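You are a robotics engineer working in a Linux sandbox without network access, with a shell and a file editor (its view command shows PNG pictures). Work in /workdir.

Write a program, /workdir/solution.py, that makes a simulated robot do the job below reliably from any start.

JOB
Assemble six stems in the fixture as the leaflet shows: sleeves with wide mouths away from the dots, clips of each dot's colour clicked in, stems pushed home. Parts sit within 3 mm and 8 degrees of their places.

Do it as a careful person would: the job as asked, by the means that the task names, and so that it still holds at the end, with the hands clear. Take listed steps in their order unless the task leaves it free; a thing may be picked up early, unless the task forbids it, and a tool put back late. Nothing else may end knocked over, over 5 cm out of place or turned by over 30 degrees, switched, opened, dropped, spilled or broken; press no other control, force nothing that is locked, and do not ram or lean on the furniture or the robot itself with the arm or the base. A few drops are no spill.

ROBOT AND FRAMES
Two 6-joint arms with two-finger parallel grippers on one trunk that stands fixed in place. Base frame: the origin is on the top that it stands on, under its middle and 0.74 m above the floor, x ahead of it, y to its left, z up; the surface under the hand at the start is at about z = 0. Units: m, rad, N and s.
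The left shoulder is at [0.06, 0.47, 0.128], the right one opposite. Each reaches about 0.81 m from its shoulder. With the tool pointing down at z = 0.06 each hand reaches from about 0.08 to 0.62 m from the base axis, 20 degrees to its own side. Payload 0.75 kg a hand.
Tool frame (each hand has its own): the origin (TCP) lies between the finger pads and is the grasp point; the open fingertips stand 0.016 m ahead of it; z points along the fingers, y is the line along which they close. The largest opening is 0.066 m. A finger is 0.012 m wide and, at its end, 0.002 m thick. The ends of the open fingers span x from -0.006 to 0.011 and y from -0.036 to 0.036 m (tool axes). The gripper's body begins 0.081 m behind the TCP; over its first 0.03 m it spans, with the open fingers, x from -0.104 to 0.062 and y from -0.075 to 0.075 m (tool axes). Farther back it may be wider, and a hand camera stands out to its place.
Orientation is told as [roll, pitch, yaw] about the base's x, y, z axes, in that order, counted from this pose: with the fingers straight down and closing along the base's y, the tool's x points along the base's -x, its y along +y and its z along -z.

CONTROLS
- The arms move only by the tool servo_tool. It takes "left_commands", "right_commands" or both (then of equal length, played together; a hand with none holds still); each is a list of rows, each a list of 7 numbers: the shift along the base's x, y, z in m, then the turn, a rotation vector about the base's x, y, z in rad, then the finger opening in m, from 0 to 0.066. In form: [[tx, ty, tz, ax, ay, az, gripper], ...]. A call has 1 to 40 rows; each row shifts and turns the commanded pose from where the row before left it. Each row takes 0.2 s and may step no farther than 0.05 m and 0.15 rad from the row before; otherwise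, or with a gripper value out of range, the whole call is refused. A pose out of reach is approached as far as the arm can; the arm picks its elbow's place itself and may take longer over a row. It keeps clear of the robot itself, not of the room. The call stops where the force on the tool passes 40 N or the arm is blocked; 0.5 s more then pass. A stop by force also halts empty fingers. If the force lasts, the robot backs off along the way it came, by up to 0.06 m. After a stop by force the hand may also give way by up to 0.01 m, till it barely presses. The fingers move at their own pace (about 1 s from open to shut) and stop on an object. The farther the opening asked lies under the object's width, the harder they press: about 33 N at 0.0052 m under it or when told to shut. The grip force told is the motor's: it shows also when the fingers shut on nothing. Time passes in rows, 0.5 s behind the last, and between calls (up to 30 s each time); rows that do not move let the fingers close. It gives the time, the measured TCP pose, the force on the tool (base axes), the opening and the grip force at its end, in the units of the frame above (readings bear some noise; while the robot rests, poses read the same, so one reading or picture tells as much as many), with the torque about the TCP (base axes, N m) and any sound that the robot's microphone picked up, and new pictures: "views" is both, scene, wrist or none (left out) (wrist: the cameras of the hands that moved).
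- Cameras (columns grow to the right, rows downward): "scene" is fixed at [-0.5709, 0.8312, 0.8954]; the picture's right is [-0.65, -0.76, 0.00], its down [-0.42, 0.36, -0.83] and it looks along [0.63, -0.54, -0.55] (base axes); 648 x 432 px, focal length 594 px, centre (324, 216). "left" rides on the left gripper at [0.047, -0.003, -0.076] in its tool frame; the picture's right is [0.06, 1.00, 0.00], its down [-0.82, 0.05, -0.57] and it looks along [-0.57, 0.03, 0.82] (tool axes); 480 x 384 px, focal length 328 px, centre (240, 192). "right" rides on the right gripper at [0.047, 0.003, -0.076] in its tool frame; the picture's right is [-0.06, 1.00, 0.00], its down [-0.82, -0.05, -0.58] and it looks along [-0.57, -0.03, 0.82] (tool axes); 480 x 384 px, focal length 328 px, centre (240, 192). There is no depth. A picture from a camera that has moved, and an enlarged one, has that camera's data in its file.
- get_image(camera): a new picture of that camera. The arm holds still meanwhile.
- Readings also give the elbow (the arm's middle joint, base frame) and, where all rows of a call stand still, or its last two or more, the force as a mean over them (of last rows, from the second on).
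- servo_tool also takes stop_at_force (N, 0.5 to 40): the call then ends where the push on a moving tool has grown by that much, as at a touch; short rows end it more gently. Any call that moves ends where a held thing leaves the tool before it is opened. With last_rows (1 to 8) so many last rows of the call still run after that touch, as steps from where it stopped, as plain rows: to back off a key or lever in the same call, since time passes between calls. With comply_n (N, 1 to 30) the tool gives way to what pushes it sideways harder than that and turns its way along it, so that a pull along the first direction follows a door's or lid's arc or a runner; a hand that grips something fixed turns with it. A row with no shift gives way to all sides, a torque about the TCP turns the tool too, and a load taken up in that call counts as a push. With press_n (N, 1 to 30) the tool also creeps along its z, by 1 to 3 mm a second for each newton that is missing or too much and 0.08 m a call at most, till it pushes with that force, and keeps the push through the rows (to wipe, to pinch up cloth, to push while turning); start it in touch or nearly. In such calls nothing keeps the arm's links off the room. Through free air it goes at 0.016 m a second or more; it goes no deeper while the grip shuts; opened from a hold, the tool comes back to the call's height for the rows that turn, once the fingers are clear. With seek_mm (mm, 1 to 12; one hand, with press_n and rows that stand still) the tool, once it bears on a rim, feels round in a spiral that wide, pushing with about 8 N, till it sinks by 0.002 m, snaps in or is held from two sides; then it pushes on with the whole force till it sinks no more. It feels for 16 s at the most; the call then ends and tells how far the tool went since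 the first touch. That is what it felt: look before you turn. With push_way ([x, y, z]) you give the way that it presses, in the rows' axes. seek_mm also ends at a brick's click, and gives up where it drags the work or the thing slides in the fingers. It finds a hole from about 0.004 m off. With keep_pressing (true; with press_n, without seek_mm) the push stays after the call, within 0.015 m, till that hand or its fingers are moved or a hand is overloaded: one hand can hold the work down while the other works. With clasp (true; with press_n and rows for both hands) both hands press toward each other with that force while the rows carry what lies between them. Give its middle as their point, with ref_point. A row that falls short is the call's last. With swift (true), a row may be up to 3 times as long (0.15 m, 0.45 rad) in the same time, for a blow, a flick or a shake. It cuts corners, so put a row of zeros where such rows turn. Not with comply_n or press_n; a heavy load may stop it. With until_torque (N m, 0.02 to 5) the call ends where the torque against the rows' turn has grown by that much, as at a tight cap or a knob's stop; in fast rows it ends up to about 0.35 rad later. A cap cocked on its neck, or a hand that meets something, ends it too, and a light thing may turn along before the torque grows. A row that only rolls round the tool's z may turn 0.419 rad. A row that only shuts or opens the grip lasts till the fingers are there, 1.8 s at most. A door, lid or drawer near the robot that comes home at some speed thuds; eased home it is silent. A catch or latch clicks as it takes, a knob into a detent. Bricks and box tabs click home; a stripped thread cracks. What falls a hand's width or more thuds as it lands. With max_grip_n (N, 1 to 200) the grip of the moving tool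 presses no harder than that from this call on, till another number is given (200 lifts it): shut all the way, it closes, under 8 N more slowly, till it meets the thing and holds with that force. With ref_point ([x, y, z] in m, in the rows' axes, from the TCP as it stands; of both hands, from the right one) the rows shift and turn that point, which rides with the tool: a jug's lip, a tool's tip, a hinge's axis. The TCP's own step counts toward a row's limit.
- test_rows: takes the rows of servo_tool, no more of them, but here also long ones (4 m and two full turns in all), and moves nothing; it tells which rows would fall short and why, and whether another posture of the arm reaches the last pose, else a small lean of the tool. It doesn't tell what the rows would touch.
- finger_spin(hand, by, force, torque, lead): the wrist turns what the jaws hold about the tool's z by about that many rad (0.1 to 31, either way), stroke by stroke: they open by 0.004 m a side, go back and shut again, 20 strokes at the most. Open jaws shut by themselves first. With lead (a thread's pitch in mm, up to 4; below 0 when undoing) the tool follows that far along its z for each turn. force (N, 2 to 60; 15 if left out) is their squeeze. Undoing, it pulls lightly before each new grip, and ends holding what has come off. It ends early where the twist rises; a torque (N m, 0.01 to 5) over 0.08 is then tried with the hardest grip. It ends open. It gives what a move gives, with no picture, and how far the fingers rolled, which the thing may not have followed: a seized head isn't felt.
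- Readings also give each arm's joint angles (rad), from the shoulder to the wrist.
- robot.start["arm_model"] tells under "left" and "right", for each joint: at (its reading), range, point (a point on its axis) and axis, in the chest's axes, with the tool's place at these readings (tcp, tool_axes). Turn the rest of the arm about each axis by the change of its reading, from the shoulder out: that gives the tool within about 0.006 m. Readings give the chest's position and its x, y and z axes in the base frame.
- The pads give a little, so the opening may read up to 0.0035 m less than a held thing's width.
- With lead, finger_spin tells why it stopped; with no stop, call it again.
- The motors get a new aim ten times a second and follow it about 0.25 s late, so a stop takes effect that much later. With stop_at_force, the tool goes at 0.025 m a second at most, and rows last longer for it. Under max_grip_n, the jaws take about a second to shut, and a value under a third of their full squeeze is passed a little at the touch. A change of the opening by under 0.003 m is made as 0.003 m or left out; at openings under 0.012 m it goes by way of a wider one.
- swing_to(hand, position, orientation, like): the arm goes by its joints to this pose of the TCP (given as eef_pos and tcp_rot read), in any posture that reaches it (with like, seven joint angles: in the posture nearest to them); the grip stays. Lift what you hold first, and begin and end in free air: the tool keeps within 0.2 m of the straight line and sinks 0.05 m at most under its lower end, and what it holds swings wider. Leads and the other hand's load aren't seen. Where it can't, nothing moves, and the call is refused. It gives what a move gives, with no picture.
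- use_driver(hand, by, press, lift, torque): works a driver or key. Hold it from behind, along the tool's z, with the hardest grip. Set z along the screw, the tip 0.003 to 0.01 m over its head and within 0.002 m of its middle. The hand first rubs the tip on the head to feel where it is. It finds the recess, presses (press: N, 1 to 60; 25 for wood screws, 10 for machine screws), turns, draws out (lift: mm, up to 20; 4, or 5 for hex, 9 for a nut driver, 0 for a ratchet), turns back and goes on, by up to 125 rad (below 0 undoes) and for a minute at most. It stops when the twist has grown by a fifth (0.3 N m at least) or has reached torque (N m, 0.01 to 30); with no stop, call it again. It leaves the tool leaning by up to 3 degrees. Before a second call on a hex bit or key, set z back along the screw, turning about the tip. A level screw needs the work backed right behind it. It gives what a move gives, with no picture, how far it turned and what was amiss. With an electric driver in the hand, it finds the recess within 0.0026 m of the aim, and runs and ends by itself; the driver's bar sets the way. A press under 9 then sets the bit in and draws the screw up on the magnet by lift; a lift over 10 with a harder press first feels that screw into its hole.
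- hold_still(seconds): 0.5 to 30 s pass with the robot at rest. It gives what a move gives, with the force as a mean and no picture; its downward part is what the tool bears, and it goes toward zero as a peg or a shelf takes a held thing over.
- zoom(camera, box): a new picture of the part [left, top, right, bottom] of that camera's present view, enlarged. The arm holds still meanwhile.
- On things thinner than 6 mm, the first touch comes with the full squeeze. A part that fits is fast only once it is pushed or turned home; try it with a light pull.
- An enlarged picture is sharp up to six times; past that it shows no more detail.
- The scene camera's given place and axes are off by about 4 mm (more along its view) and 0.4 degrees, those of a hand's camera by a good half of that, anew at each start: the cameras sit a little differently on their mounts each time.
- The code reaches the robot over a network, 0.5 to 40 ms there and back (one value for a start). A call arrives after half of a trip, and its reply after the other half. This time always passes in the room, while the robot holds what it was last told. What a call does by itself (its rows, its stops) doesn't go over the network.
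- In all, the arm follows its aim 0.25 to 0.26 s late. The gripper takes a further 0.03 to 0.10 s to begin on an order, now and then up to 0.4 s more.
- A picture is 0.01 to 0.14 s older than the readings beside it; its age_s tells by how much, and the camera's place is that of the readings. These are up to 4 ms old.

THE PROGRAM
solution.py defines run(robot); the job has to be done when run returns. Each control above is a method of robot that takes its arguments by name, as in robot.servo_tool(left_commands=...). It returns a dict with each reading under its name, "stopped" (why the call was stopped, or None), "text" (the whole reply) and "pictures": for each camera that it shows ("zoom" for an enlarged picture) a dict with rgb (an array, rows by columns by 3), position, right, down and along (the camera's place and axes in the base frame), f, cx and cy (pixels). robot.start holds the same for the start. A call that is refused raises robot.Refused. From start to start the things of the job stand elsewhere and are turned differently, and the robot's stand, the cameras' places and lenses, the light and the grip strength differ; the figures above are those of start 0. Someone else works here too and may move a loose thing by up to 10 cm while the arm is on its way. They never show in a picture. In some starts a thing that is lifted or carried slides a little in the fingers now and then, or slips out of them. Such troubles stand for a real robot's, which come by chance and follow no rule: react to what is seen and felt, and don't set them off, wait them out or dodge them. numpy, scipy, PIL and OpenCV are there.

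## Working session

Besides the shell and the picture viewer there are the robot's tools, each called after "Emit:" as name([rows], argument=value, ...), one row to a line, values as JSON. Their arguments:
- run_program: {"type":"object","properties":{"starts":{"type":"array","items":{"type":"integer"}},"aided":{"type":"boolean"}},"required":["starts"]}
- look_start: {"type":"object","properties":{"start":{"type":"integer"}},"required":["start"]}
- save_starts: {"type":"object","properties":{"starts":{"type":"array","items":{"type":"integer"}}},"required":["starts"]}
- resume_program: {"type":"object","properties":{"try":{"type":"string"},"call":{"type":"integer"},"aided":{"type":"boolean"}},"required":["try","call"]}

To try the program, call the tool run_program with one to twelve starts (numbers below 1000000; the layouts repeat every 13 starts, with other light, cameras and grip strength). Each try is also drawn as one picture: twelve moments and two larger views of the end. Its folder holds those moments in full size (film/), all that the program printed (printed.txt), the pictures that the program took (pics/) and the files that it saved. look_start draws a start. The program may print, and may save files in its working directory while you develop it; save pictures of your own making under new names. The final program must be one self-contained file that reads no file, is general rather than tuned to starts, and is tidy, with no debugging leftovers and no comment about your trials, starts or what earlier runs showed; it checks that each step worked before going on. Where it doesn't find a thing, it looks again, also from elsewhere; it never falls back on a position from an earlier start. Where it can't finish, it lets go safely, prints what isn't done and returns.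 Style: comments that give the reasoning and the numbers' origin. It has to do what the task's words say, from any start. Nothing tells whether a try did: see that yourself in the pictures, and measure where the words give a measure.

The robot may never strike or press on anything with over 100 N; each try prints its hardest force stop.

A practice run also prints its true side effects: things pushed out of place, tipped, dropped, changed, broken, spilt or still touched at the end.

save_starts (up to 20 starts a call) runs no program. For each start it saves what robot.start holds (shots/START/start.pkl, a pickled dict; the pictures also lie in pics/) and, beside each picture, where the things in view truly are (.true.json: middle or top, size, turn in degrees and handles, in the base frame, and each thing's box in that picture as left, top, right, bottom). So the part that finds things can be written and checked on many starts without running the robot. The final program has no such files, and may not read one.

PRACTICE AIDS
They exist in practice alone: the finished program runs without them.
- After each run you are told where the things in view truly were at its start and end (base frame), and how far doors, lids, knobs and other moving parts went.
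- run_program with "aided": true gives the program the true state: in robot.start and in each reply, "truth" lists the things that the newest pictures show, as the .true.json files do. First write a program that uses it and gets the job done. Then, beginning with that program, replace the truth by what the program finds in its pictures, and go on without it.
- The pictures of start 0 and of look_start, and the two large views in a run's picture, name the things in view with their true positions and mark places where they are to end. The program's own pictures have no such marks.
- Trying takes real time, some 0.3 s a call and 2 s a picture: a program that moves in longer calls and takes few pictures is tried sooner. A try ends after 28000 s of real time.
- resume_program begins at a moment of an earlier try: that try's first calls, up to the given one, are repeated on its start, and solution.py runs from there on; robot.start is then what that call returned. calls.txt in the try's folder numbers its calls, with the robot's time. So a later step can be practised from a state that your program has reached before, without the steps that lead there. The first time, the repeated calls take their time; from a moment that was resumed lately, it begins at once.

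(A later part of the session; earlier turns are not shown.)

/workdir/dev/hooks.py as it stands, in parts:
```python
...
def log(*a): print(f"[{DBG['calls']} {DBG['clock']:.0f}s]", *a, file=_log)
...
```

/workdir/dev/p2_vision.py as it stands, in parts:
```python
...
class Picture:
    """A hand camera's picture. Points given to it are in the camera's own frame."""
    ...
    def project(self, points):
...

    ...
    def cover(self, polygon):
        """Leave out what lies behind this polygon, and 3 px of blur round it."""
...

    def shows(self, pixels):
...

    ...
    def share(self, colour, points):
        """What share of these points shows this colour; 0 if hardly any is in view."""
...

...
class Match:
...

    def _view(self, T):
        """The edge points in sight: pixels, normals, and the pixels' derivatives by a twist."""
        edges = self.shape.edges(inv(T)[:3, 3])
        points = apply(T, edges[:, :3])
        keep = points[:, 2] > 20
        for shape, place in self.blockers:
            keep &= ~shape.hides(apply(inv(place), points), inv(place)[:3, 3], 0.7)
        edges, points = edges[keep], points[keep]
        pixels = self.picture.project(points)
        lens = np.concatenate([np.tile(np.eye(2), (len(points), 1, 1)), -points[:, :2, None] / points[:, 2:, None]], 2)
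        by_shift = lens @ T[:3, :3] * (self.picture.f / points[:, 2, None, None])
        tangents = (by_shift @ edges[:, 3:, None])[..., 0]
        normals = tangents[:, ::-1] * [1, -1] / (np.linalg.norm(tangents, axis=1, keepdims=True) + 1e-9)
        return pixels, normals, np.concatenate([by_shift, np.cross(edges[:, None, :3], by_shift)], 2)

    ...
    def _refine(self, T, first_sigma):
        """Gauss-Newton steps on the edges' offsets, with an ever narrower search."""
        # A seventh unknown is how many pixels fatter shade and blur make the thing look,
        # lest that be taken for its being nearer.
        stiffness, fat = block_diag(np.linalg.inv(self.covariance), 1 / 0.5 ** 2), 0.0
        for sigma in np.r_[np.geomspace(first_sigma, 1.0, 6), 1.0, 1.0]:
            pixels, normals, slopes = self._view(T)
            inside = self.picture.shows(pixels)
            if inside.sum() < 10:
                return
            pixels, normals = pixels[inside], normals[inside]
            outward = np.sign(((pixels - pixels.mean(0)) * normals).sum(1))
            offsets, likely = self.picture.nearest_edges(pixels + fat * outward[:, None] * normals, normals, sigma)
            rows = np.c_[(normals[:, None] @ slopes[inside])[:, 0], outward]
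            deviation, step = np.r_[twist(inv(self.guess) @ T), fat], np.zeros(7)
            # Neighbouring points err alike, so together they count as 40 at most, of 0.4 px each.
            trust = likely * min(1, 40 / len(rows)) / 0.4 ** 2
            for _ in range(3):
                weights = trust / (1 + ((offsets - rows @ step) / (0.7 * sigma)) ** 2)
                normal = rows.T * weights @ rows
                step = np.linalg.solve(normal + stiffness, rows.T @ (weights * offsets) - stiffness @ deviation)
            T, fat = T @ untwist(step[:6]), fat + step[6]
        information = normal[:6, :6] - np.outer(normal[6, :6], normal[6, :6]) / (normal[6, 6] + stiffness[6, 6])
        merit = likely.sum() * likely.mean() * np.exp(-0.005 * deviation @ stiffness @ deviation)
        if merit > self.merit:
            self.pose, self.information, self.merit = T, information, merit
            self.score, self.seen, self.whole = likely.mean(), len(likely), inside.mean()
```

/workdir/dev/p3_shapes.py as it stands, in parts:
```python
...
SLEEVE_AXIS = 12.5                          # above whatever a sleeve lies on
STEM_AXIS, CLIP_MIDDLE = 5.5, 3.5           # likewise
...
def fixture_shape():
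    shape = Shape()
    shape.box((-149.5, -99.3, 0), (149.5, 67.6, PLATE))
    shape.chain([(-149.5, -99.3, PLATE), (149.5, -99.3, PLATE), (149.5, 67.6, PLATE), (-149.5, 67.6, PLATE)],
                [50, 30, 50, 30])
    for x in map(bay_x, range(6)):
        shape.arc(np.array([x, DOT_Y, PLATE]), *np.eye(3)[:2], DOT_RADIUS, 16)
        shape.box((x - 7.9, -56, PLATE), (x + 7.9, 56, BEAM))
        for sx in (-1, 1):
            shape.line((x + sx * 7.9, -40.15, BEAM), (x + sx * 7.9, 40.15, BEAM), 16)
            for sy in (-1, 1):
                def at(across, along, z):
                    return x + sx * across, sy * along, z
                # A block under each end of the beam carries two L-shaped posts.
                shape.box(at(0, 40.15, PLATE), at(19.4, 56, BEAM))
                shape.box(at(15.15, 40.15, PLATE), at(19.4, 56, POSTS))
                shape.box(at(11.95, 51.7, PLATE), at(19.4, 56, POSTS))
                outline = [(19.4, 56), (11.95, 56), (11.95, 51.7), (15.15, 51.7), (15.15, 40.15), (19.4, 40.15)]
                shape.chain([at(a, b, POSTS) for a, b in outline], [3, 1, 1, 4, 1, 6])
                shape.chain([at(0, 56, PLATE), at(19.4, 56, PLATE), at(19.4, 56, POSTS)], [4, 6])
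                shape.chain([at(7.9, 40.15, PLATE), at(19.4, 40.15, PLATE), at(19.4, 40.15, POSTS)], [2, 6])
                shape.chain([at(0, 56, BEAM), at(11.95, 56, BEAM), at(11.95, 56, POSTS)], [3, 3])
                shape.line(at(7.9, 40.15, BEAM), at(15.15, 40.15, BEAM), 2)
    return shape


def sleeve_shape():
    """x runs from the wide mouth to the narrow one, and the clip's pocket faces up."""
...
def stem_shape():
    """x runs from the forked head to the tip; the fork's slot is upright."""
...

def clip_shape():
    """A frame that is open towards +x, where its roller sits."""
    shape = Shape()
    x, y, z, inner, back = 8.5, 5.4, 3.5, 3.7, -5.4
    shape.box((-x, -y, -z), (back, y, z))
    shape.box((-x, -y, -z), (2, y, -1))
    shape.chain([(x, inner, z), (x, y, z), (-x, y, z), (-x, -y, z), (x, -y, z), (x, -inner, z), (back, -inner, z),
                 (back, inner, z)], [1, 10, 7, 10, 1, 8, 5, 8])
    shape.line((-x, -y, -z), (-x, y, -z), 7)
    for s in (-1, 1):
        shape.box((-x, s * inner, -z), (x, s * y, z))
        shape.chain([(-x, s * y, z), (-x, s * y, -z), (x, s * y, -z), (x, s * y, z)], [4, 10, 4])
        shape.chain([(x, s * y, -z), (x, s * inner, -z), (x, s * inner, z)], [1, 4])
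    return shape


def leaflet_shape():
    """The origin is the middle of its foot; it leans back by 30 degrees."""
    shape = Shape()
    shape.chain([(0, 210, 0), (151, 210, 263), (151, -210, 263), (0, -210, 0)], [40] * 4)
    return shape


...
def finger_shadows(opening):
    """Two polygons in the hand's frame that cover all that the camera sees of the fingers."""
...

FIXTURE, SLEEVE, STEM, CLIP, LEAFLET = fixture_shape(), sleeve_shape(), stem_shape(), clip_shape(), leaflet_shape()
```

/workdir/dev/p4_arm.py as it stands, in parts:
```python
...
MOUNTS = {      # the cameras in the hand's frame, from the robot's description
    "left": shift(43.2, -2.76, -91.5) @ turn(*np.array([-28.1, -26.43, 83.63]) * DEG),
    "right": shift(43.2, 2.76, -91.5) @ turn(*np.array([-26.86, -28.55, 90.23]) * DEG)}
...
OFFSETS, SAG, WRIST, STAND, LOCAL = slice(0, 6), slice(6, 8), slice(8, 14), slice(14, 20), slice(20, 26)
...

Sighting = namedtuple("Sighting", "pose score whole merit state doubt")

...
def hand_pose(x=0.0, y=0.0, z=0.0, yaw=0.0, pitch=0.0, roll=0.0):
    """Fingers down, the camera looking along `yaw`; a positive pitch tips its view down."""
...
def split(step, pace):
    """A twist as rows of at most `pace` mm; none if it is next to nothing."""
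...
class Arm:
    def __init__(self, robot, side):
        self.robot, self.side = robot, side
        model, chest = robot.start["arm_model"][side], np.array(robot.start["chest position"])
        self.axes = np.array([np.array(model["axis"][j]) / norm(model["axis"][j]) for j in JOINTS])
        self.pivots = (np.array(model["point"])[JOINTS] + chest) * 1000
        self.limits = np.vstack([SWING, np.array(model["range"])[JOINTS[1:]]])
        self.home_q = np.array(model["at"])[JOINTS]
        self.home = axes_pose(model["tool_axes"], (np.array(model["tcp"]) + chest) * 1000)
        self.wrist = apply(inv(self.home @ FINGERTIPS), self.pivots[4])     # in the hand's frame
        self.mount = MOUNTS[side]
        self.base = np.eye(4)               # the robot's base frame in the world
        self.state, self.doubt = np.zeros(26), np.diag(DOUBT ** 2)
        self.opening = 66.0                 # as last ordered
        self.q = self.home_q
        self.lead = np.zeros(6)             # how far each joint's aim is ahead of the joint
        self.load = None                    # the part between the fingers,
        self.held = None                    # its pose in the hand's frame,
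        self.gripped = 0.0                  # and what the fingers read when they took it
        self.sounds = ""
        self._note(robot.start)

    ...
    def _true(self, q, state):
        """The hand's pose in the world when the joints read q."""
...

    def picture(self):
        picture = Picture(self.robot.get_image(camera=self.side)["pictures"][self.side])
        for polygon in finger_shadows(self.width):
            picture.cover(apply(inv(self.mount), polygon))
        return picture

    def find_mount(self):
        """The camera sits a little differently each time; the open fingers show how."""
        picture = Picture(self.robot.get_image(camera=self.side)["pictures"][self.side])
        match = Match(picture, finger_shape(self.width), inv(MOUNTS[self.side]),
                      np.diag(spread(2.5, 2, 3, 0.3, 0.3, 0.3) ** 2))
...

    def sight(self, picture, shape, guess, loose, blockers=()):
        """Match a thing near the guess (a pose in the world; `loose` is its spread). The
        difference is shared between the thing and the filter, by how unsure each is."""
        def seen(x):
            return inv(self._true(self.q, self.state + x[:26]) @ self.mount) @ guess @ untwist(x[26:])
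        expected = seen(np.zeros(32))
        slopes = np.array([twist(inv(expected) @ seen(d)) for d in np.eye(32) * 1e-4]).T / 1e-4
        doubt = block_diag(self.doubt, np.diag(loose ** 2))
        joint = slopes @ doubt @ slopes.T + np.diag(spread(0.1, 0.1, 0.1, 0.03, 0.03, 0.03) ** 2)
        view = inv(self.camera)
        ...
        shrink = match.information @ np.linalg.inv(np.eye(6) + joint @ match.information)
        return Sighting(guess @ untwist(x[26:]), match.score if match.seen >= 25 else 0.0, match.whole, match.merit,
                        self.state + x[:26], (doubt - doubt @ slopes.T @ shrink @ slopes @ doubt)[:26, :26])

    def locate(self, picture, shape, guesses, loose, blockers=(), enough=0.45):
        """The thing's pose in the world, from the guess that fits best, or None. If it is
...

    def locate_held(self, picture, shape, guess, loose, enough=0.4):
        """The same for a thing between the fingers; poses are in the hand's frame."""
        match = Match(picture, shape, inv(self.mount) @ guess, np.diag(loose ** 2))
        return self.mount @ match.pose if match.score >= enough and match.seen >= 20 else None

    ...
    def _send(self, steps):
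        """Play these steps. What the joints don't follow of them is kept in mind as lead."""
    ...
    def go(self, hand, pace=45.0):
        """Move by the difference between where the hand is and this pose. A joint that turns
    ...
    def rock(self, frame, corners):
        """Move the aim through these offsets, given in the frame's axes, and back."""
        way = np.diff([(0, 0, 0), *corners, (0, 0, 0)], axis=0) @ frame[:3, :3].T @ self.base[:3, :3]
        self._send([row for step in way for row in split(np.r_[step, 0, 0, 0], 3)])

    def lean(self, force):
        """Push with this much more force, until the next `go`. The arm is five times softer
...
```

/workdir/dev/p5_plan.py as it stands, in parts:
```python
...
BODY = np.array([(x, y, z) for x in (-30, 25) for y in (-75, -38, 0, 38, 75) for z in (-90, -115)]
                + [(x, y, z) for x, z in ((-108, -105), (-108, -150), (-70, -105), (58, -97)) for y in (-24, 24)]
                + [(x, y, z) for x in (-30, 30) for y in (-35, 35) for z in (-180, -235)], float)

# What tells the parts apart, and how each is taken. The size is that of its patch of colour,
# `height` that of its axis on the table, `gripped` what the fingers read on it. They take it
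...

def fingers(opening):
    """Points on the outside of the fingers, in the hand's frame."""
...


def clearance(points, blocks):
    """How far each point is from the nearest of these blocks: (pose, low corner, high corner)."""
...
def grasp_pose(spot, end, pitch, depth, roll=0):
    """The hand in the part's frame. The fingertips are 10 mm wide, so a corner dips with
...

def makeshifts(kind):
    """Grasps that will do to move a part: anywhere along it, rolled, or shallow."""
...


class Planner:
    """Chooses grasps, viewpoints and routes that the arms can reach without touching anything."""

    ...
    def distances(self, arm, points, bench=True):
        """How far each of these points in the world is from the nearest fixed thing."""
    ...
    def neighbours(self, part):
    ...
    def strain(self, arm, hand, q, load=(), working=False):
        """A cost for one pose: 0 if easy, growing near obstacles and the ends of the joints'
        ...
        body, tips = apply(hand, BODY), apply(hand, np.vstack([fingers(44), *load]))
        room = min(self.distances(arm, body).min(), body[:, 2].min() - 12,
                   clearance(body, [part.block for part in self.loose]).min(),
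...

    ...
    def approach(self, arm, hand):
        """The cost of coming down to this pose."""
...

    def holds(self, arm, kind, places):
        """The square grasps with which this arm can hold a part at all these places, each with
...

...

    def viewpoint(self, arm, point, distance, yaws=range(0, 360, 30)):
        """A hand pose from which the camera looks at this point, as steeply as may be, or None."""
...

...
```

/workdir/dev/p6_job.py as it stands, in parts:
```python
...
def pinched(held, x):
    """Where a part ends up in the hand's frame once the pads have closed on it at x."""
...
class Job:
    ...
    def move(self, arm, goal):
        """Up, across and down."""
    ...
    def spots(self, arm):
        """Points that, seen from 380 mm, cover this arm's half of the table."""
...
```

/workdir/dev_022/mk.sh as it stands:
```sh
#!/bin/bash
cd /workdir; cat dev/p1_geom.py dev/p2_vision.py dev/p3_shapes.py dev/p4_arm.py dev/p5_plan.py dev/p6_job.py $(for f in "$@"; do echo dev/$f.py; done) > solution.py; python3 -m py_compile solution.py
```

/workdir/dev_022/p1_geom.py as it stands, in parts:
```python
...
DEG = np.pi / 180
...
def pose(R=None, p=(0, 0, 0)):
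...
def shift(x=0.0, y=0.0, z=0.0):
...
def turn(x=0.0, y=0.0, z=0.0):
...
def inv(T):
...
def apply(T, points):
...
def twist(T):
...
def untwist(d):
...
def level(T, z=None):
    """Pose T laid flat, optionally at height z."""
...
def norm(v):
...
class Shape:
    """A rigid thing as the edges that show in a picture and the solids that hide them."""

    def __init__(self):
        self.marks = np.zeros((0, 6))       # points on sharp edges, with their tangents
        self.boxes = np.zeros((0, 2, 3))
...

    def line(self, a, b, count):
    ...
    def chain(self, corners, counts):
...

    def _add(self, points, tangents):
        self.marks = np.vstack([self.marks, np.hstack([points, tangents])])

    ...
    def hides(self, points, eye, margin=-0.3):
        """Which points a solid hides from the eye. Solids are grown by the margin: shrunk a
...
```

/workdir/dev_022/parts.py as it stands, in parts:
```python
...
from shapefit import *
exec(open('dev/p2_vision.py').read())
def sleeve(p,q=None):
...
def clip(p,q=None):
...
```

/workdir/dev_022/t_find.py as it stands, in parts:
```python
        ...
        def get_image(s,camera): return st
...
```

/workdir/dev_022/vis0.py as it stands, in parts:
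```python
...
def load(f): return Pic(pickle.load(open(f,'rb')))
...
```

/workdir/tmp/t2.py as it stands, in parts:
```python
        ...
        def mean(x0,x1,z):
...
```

```bash
cd /workdir; cp -r dev dev_027; python3 - <<'E'
p='dev/p1_geom.py'; s=open(p).read()
s=s.replace('''    def __init__(self):
        self.marks''','''    def __init__(self, colour=None):
        self.colour = colour
        self.faces = []                     # flat sides: the normal, and points with their shades
        self.marks''')
s=s.replace('''    def _add(self, points, tangents):''','''    def face(self, normal, *grids):
        """Each grid is lists of x, y and z, and the logarithm of its brightness there."""
        self.faces.append((np.array(normal), np.array([(*p, shade) for *axes, shade in grids for p in product(*axes)])))

    def _add(self, points, tangents):''')
open(p,'w').write(s)

p='dev/p2_vision.py'; s=open(p).read()
s=s.replace('''    def _view(self, T):
        """The edge points in sight: pixels, normals, and the pixels' derivatives by a twist."""
        edges = self.shape.edges(inv(T)[:3, 3])
        points = apply(T, edges[:, :3])
        keep = points[:, 2] > 20
        for shape, place in self.blockers:
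            keep &= ~shape.hides(apply(inv(place), points), inv(place)[:3, 3], 0.7)
        edges, points = edges[keep], points[keep]
''','''    def _unblocked(self, points):
        keep = points[:, 2] > 20
        for shape, place in self.blockers:
            keep &= ~shape.hides(apply(inv(place), points), inv(place)[:3, 3], 0.7)
        return keep

    def _view(self, T):
        """The edge points in sight: pixels, normals, and the pixels' derivatives by a twist."""
        edges = self.shape.edges(inv(T)[:3, 3])
        edges = edges[self._unblocked(apply(T, edges[:, :3]))]
        points = apply(T, edges[:, :3])
''')
s=s.replace('''        merit = likely.sum() * likely.mean() * np.exp(-0.005 * deviation @ stiffness @ deviation)
        if merit > self.merit:
            self.pose, self.information, self.merit = T, information, merit
            self.score, self.seen, self.whole = likely.mean(), len(likely), inside.mean()
''','''        score = likely.mean() * self._likeness(T)
        merit = len(likely) * score ** 2 * np.exp(-0.005 * deviation @ stiffness @ deviation)
        if merit > self.merit:
            self.pose, self.information, self.merit = T, information, merit
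            self.score, self.seen, self.whole = score, len(likely), inside.mean()

    def _likeness(self, T):
        """From 0 to 1, how well the colour and the shades of the faces in sight fit. A clip's
        edges are much the same from either end, but its hollow is darker than its roller."""
        eye, samples, misfits = inv(T)[:3, 3], [], []
        for normal, face in self.shape.faces:
            points = apply(T, face[:, :3])
            pixels = self.picture.project(points)
            keep = self.picture.shows(pixels) & self._unblocked(points)
            if normal @ eye > 0.45 * norm(eye) and keep.sum() > 3:
                u, v = np.round(pixels[keep]).astype(int).T
                misfit = self.picture.log[v, u].mean(1) - face[keep, 3]
                samples += list(points[keep])
                misfits += list(misfit - misfit.mean())
        if not samples:
            return 1.0
        # Shadows and gloss alone make a misfit of about 0.15.
        return self.picture.share(self.shape.colour, np.array(samples)) / (1 + (max(np.std(misfits) - 0.15, 0) / 0.2) ** 2)
''')
open(p,'w').write(s)

p='dev/p3_shapes.py'; s=open(p).read()
a=s.index('def clip_shape'); b=s.index('def leaflet_shape')
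s=s[:a]+'''def clip_shape(colour):
    """Two rails with a back wall and a floor; the roller sits between them at +x."""
    shape = Shape(colour)
    x, y, z, inner, back, roller = 8.5, 5.4, 3.5, 3.7, -5.4, 1.6
    shape.box((-x, -y, -z), (back, y, z))
    shape.box((-x, -y, -z), (roller, y, -1.5))
    shape.box((roller, -y, -1), (7, y, 1))
    shape.line((back, -inner, z), (back, inner, z), 5)
    shape.line((7, -inner, 0), (7, inner, 0), 4)
    for level_z in (1, -z):
        shape.line((roller, -inner, level_z), (roller, inner, level_z), 5)
    for s in (-1, 1):
        shape.box((-x, s * inner, -z), (x, s * y, z))
        shape.line((-x, -y, s * z), (-x, y, s * z), 7)
        shape.chain([(-x, s * y, z), (-x, s * y, -z), (x, s * y, -z), (x, s * y, z)], [4, 10, 4, 10])
        shape.chain([(roller, s * inner, -z), (x, s * inner, -z), (x, s * inner, z), (back, s * inner, z)], [4, 4, 8])
        shape.face((0, s, 0), ((-7, -3.5, 0, 3.5, 7), [s * y], (-2, 0, 2), 0))
    rails, between = ((-7, -2.5, 2.5, 7), (-4.5, 4.5)), (-2, 0, 2)
    shape.face((0, 0, 1), (*rails, [z], 0), ([-7.2], between, [z], 0), ((-3.5, -2, -0.5), between, [2], -0.55),
               ((3.3, 4.8), (-1.8, 1.8), [2.3], -0.05))
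    shape.face((0, 0, -1), (*rails, [-z], 0), ((-7, -4.5, -2, 0), between, [-z], 0), ((3.8, 5.3), (-1.8, 1.8), [-2], -0.2))
    shape.face((-1, 0, 0), ([-x], (-3.5, 0, 3.5), (-2, 0, 2), 0))
    return shape


'''+s[b:]
s=s.replace('FIXTURE, SLEEVE, STEM, CLIP, LEAFLET = fixture_shape(), sleeve_shape(), stem_shape(), clip_shape(), leaflet_shape()','FIXTURE, LEAFLET = fixture_shape(), leaflet_shape()')
s=s.replace('''    shape = Shape()
    wide, waist''','''    shape = Shape("grey")
    wide, waist''').replace('''    shape = Shape()
    profile''','''    shape = Shape("orange")
    profile''')
open(p,'w').write(s)

p='dev/p4_arm.py'; s=open(p).read()
s=s.replace('''    def picture(self):
        picture = Picture(self.robot.get_image(camera=self.side)["pictures"][self.side])
        for polygon in finger_shadows(self.width):
            picture.cover(apply(inv(self.mount), polygon))
        return picture

    def find_mount(self):
        """The camera sits a little differently each time; the open fingers show how."""
        picture = Picture(self.robot.get_image(camera=self.side)["pictures"][self.side])
''','''    def picture(self, point=None):
        """The camera's whole view, or enlarged about a point as if that were 100 mm away."""
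        if point is None:
            picture = Picture(self.robot.get_image(camera=self.side)["pictures"][self.side])
        else:
            point = apply(inv(self.camera), point)
            half = self.lens.size / 2 / np.clip(point[2] / 100, 1.1, 5)
            middle = np.clip(self.lens.project(point), half, self.lens.size - half)
            box = [int(round(edge)) for edge in (*(middle - half), *(middle + half))]
            picture = Picture(self.robot.zoom(camera=self.side, box=box)["pictures"]["zoom"])
        for polygon in finger_shadows(self.width):
            picture.cover(apply(inv(self.mount), polygon))
        return picture

    def find_mount(self):
        """The camera sits a little differently each time; the open fingers show how."""
        picture = self.lens = Picture(self.robot.get_image(camera=self.side)["pictures"][self.side])
''')
s=s.replace('''        self.mount = MOUNTS[side]
''','''        self.mount = MOUNTS[side]
        self.lens = None                    # any whole picture of this camera
''')
s=s.replace('''    def sight(self, picture, shape, guess, loose, blockers=()):
        """Match a thing near the guess (a pose in the world; `loose` is its spread). The
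        difference is shared between the thing and the filter, by how unsure each is."""
        def seen(x):
            return inv(self._true(self.q, self.state + x[:26]) @ self.mount) @ guess @ untwist(x[26:])
''','''    def sight(self, picture, shape, guess, loose, blockers=(), rest=np.eye(4)):
        """Match a thing near the guess (a pose in the world; `loose` is its spread), from
        which it stands off by `rest`. The difference is shared between the thing and the
        filter, by how unsure each is."""
        def seen(x):
            return inv(self._true(self.q, self.state + x[:26]) @ self.mount) @ guess @ untwist(x[26:]) @ rest
''')
s=s.replace('''        return Sighting(guess @ untwist(x[26:]), match.score if match.seen >= 25 else 0.0, match.whole, match.merit,
                        self.state + x[:26], (doubt''','''        return Sighting(guess @ untwist(x[26:]) @ rest, match.score * (match.seen >= 25), match.whole, max(match.merit, 0),
                        self.state + x[:26], (doubt''')
a=s.index('    def locate(self'); b=s.index('    def locate_held')
s=s[:a]+'''    def believe(self, sighting):
        """The thing's pose in the world, or None. If it is there, the filter learns from it."""
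        if sighting.score < ENOUGH:
            return None
        self.state, self.doubt = sighting.state, sighting.doubt
        self.base, self.state[STAND] = untwist(self.state[STAND]) @ self.base, 0
        return sighting.pose

    def locate(self, picture, shape, guesses, loose, blockers=()):
        return self.believe(max((self.sight(picture, shape, guess, loose, blockers) for guess in guesses), key=lambda s: s.merit))

'''+s[b:]
s=s.replace('''    def locate_held(self, picture, shape, guess, loose, enough=0.4):''','''    def locate_held(self, picture, shape, guess, loose):''').replace('match.score >= enough and','match.score >= ENOUGH - 0.05 and')
s=s.replace('''Sighting = namedtuple''','''ENOUGH = 0.45       # a thing that is there scores 0.55 or more, a chance fit under 0.4

Sighting = namedtuple''')
s=s.replace('''        self._send([row for step in way for row in split(np.r_[step, 0, 0, 0], 3)])
''','''        self._send([row for step in way for row in split(np.r_[step, 0, 0, 0], 3)])
        self.go(self.hand)
''').replace('''"""Move the aim through these offsets, given in the frame's axes, and back."""''','''"""Move the aim through these offsets in the frame's axes, then take off the strain."""''')
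open(p,'w').write(s)
E
python3 - <<'E'
p='/workdir/dev/p5_plan.py'; s=open(p).read()
a=s.index('# What tells the parts apart'); b=s.index('def fingers(')
s=s[:a]+'''# The size is that of a part's patch of colour, `rests` are the poses in which it can lie on a
# floor (upright first), `gripped` is what the fingers read on it. They take it at one of the
# `spots` along it, their lowest corner `depth` under its axis, at one of the `pitches`. Just
# to move it, any of the `spare_spots` and `rolls` will do.
Kind = namedtuple("Kind", "name shape length width rests opening gripped depth spots ends pitches spare_spots rolls")
# The hand's pose is in a level frame at the part's middle. Only a square grasp serves for fitting.
Grasp = namedtuple("Grasp", "cost hand opening square")
NO_GRASP = Grasp(np.inf, None, None, False)


def rests(*poses):
    return [shift(z=height) @ turn(z=yaw * DEG) @ turn(roll * DEG, pitch * DEG) for height, roll, pitch, yaw in poses]


# A sleeve is taken between its lugs. It can also lie on a lug, or on its pocket.
SLEEVE = Kind("sleeve", sleeve_shape(), 96, 20,
              rests((SLEEVE_AXIS, 0, 0, 0), (SLEEVE_AXIS, 180, 0, 0),
                    *((z, s * roll, 0, 0) for z, roll in ((13.2, 42), (17, 90), (13.2, 138)) for s in (-1, 1))),
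              42, 28.1, 6.0, (1.6,), (0, 180), (0, -8, 8, -16, 16, -23, 23, -30, 30), (1.6, -34, 41), (0, 10, 36, 45))
# A clip is taken by its upper half, clear of the pocket's rails. It can lie on five of its sides.
CLIPS = {colour: Kind(colour + " clip", clip_shape(colour), 16, 10,
                      rests((CLIP_MIDDLE, 0, 0, 0), (4, 180, 0, 0), (5.4, 90, 0, 0), (5.4, -90, 0, 0), (8.5, 0, -90, 0), (8.5, 0, -90, 90)),
                      24, 10.3, 0.5, (0,), (0, 180), SLEEVE.pitches, (0,), (0, 10, 20)) for colour in ("red", "green", "blue")}
# A stem is taken behind its middle, leaning back, so that the camera sees the tip ahead.
STEM = Kind("stem", stem_shape(), 210, 7, rests((STEM_AXIS, 0, 0, 0)),
            26, 8.0, 4.0, (-50, -30, -12), (0,), (-12, -18, -9, -6, -24), (-12, -55, 35, 85), (0, 10, 20))

# The normals of the flats that the pads line up with: every 45 degrees round a part, and its ends.
FLATS = np.array([(0, np.cos(a), np.sin(a)) for a in np.arange(8) * 45 * DEG] + [(1, 0, 0), (-1, 0, 0)])


class Part:
    """A part rests on a level floor at this height, or, if that is None, is perched anyhow."""

    def __init__(self, kind, place, floor=None, score=1.0):
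        self.kind, self.floor, self.score = kind, floor, score
        self.put(place)

    def put(self, place):
        self.rest = max(self.kind.rests, key=lambda rest: round(rest[2, :3] @ place[2, :3], 6))
        self.ground = level(place @ inv(self.rest), self.floor)
        self.pose = place if self.floor is None else self.ground @ self.rest
        self.frame = pose(self.ground[:3, :3], self.pose[:3, 3])

    @property
    def upright(self):
        return self.rest is self.kind.rests[0]

    @property
    def small(self):
        return self.kind.length < 30

    @property
    def block(self):
        half = np.array([self.kind.length / 2 + 3, 0.7 * self.kind.width, 0.65 * self.kind.width])
        return self.pose, -half, half


'''+s[b:]
a=s.index('def makeshifts('); b=s.index('class Planner')
s=s[:a]+'''def pinched(held):
    """Where a part ends up in the hand's frame once the pads have closed on it."""
    flat = FLATS[np.argmax(FLATS @ held[1, :3])]
    axis = np.cross(flat, held[1, :3])
    spot = shift(inv(held)[0, 3])
    held = held @ spot @ turn(*axis * np.arcsin(norm(axis)) / (norm(axis) + 1e-9))
    return shift(y=-held[1, 3]) @ held @ inv(spot)


def landing(kind, held):
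    """The most upright rest in which a part held like this can be laid down with level
    jaws (off slanting ones it rolls), and with the hand's body off the table."""
    def merit(rest):
        hand = rest @ inv(held)
        return rest[2, 2] - 10 * max(abs(hand[2, 1]) - 0.3, 0) - max(10 - apply(hand, BODY)[:, 2].min(), 0) / 5
    return max(kind.rests, key=merit)


def makeshifts(kind):
    """Grasps that will do to move a part: anywhere along it, rolled, or shallow."""
    grasps = []
    for spot, end, pitch, roll, loss in product(kind.spare_spots, (0, 180), (0, -15, 15, -30, 28, -45),
                                                {s * roll for roll in kind.rolls for s in (-1, 1)}, (0, 0.1, 0.2, 0.3)):
        cost = abs(spot) / 25 + abs(pitch) / 12 + abs(roll) / 6 + 20 * loss
        # Rolled, the lower finger is in the way of going deep, the more so the wider they open.
        grasps.append(Grasp(cost, grasp_pose(spot, end, pitch, kind.depth - loss * kind.width, roll),
                            kind.gripped + 8 if roll else kind.opening, False))
    return grasps


def rightings(part):
    """Grasps after which a tumbled part can be laid down more upright than it is."""
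    if part.small:
        # The hand's body lets it pitch from -52 to 38 degrees: just a quarter turn. The
        # clip's closed sides are a better hold than its ends.
        hands = [turn(z=end * DEG) @ hand_pose(pitch=pitch * DEG) @ shift(z=-1.2) for end in range(0, 360, 90) for pitch in (-52, 38)]
        grasps = [Grasp(2 * abs(hand[:3, 1] @ part.rest[:3, 0]), hand, 28, False) for hand in hands]
    else:
        # From 33 degrees the pads turn a sleeve on to its next flat.
        grasps = [Grasp(abs(pitch) / 12, grasp_pose(1.6, end, pitch, 2, roll), 36, False)
                  for end in (0, 180) for pitch in (0, -15, 15) for roll in (-33, 33)]
    return [grasp for grasp in grasps
            if landing(part.kind, pinched(inv(part.frame @ grasp.hand) @ part.pose))[2, 2] > part.rest[2, 2] + 0.1]


'''+s[b:]
s=s.replace("body[:, 2].min() - 12,","body[:, 2].min() - 4,")
a=s.index('    def holds('); b=s.index('    def viewpoint(')
s=s[:a]+'''    def holds(self, kind, places):
        """For each arm, the square grasps with which it can hold a part at all these places and
        see its front end (25 of the 30 degrees in view), each with what it costs more than its best."""
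        holds = {}
        for arm in self.arms:
            grasps = []
            for spot, end, pitch in product(kind.spots, kind.ends, kind.pitches):
                hand = grasp_pose(spot, end, pitch, kind.depth)
                tip = apply(inv(hand @ arm.mount), (kind.length / 2 * np.cos(end * DEG), 0, 0))
                if tip[1] < tip[2] * np.tan(25 * DEG):
                    cost = (abs(pitch - kind.pitches[0]) + abs(spot - kind.spots[0])) / 8
                    grasps.append(Grasp(cost + self.cost(arm, [place @ hand for place in places]), hand, kind.opening, True))
            least = min(grasp.cost for grasp in grasps)
            holds[arm] = [grasp._replace(cost=grasp.cost - least) for grasp in grasps if grasp.cost < np.inf]
        return holds

    def grasp(self, part, grasps, limit=np.inf):
        """The best of these grasps (listed by arm) for a part as it lies, and its arm."""
        best, chosen = NO_GRASP, None
        for grasp, arm in sorted(((grasp, arm) for arm in grasps for grasp in grasps[arm]), key=lambda pair: pair[0].cost):
            if grasp.cost >= min(best.cost, limit):
                break
            hand = part.frame @ grasp.hand
            tips = apply(hand, fingers(grasp.opening))
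            if part.floor is None or (tips[:, 2].min() > 0 and clearance(tips, self.neighbours(part)).min() > 2):
                cost = grasp.cost + self.approach(arm, hand)
                if cost < min(best.cost, limit):
                    best, chosen = grasp._replace(cost=cost), arm
        return best, chosen

    def useful_grasp(self, part, holds, limit):
        """One of the holds for an upright part, else a grasp that rights it."""
        if part.upright:
            return self.grasp(part, holds, limit)
        return self.grasp(part, dict.fromkeys(self.arms, rightings(part) if part.floor is not None else []), limit + 3)

    def handy_spot(self, arm, holds):
        """The arm's load as it would lie in the nearest free place where it can be put down and
        taken up again with ease. None if there is none."""
        kind = arm.load.kind
        rest = landing(kind, arm.held)
        here = level(arm.hand @ arm.held @ inv(rest), 0)
        outline = list(product(np.linspace(-0.55, 0.55, 12) * kind.length, (-kind.width, 0, kind.width), [0]))
        moves = product(range(-420, 421, 35), range(-420, 421, 35), range(-150, 181, 30))
        for x, y, yaw in sorted(moves, key=lambda move: np.hypot(move[0], move[1]) + abs(move[2])):
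            part = Part(kind, shift(x, y) @ here @ turn(z=yaw * DEG) @ rest, 0)
            points, hand = apply(part.frame, outline), part.pose @ inv(arm.held)
            if (min(self.distances(arm, points).min(), clearance(points, self.neighbours(part)).min()) > 20
                    and clearance(apply(hand, fingers(kind.opening)), self.neighbours(part)).min() > 5
                    and apply(inv(arm.base), points)[:, 0].min() > 0 and self.approach(arm, hand) < 6
                    and self.useful_grasp(part, holds, 3)[1]):
                return part
        return None

'''+s[b:]
open(p,'w').write(s)
E
```

```text
(no output)
```

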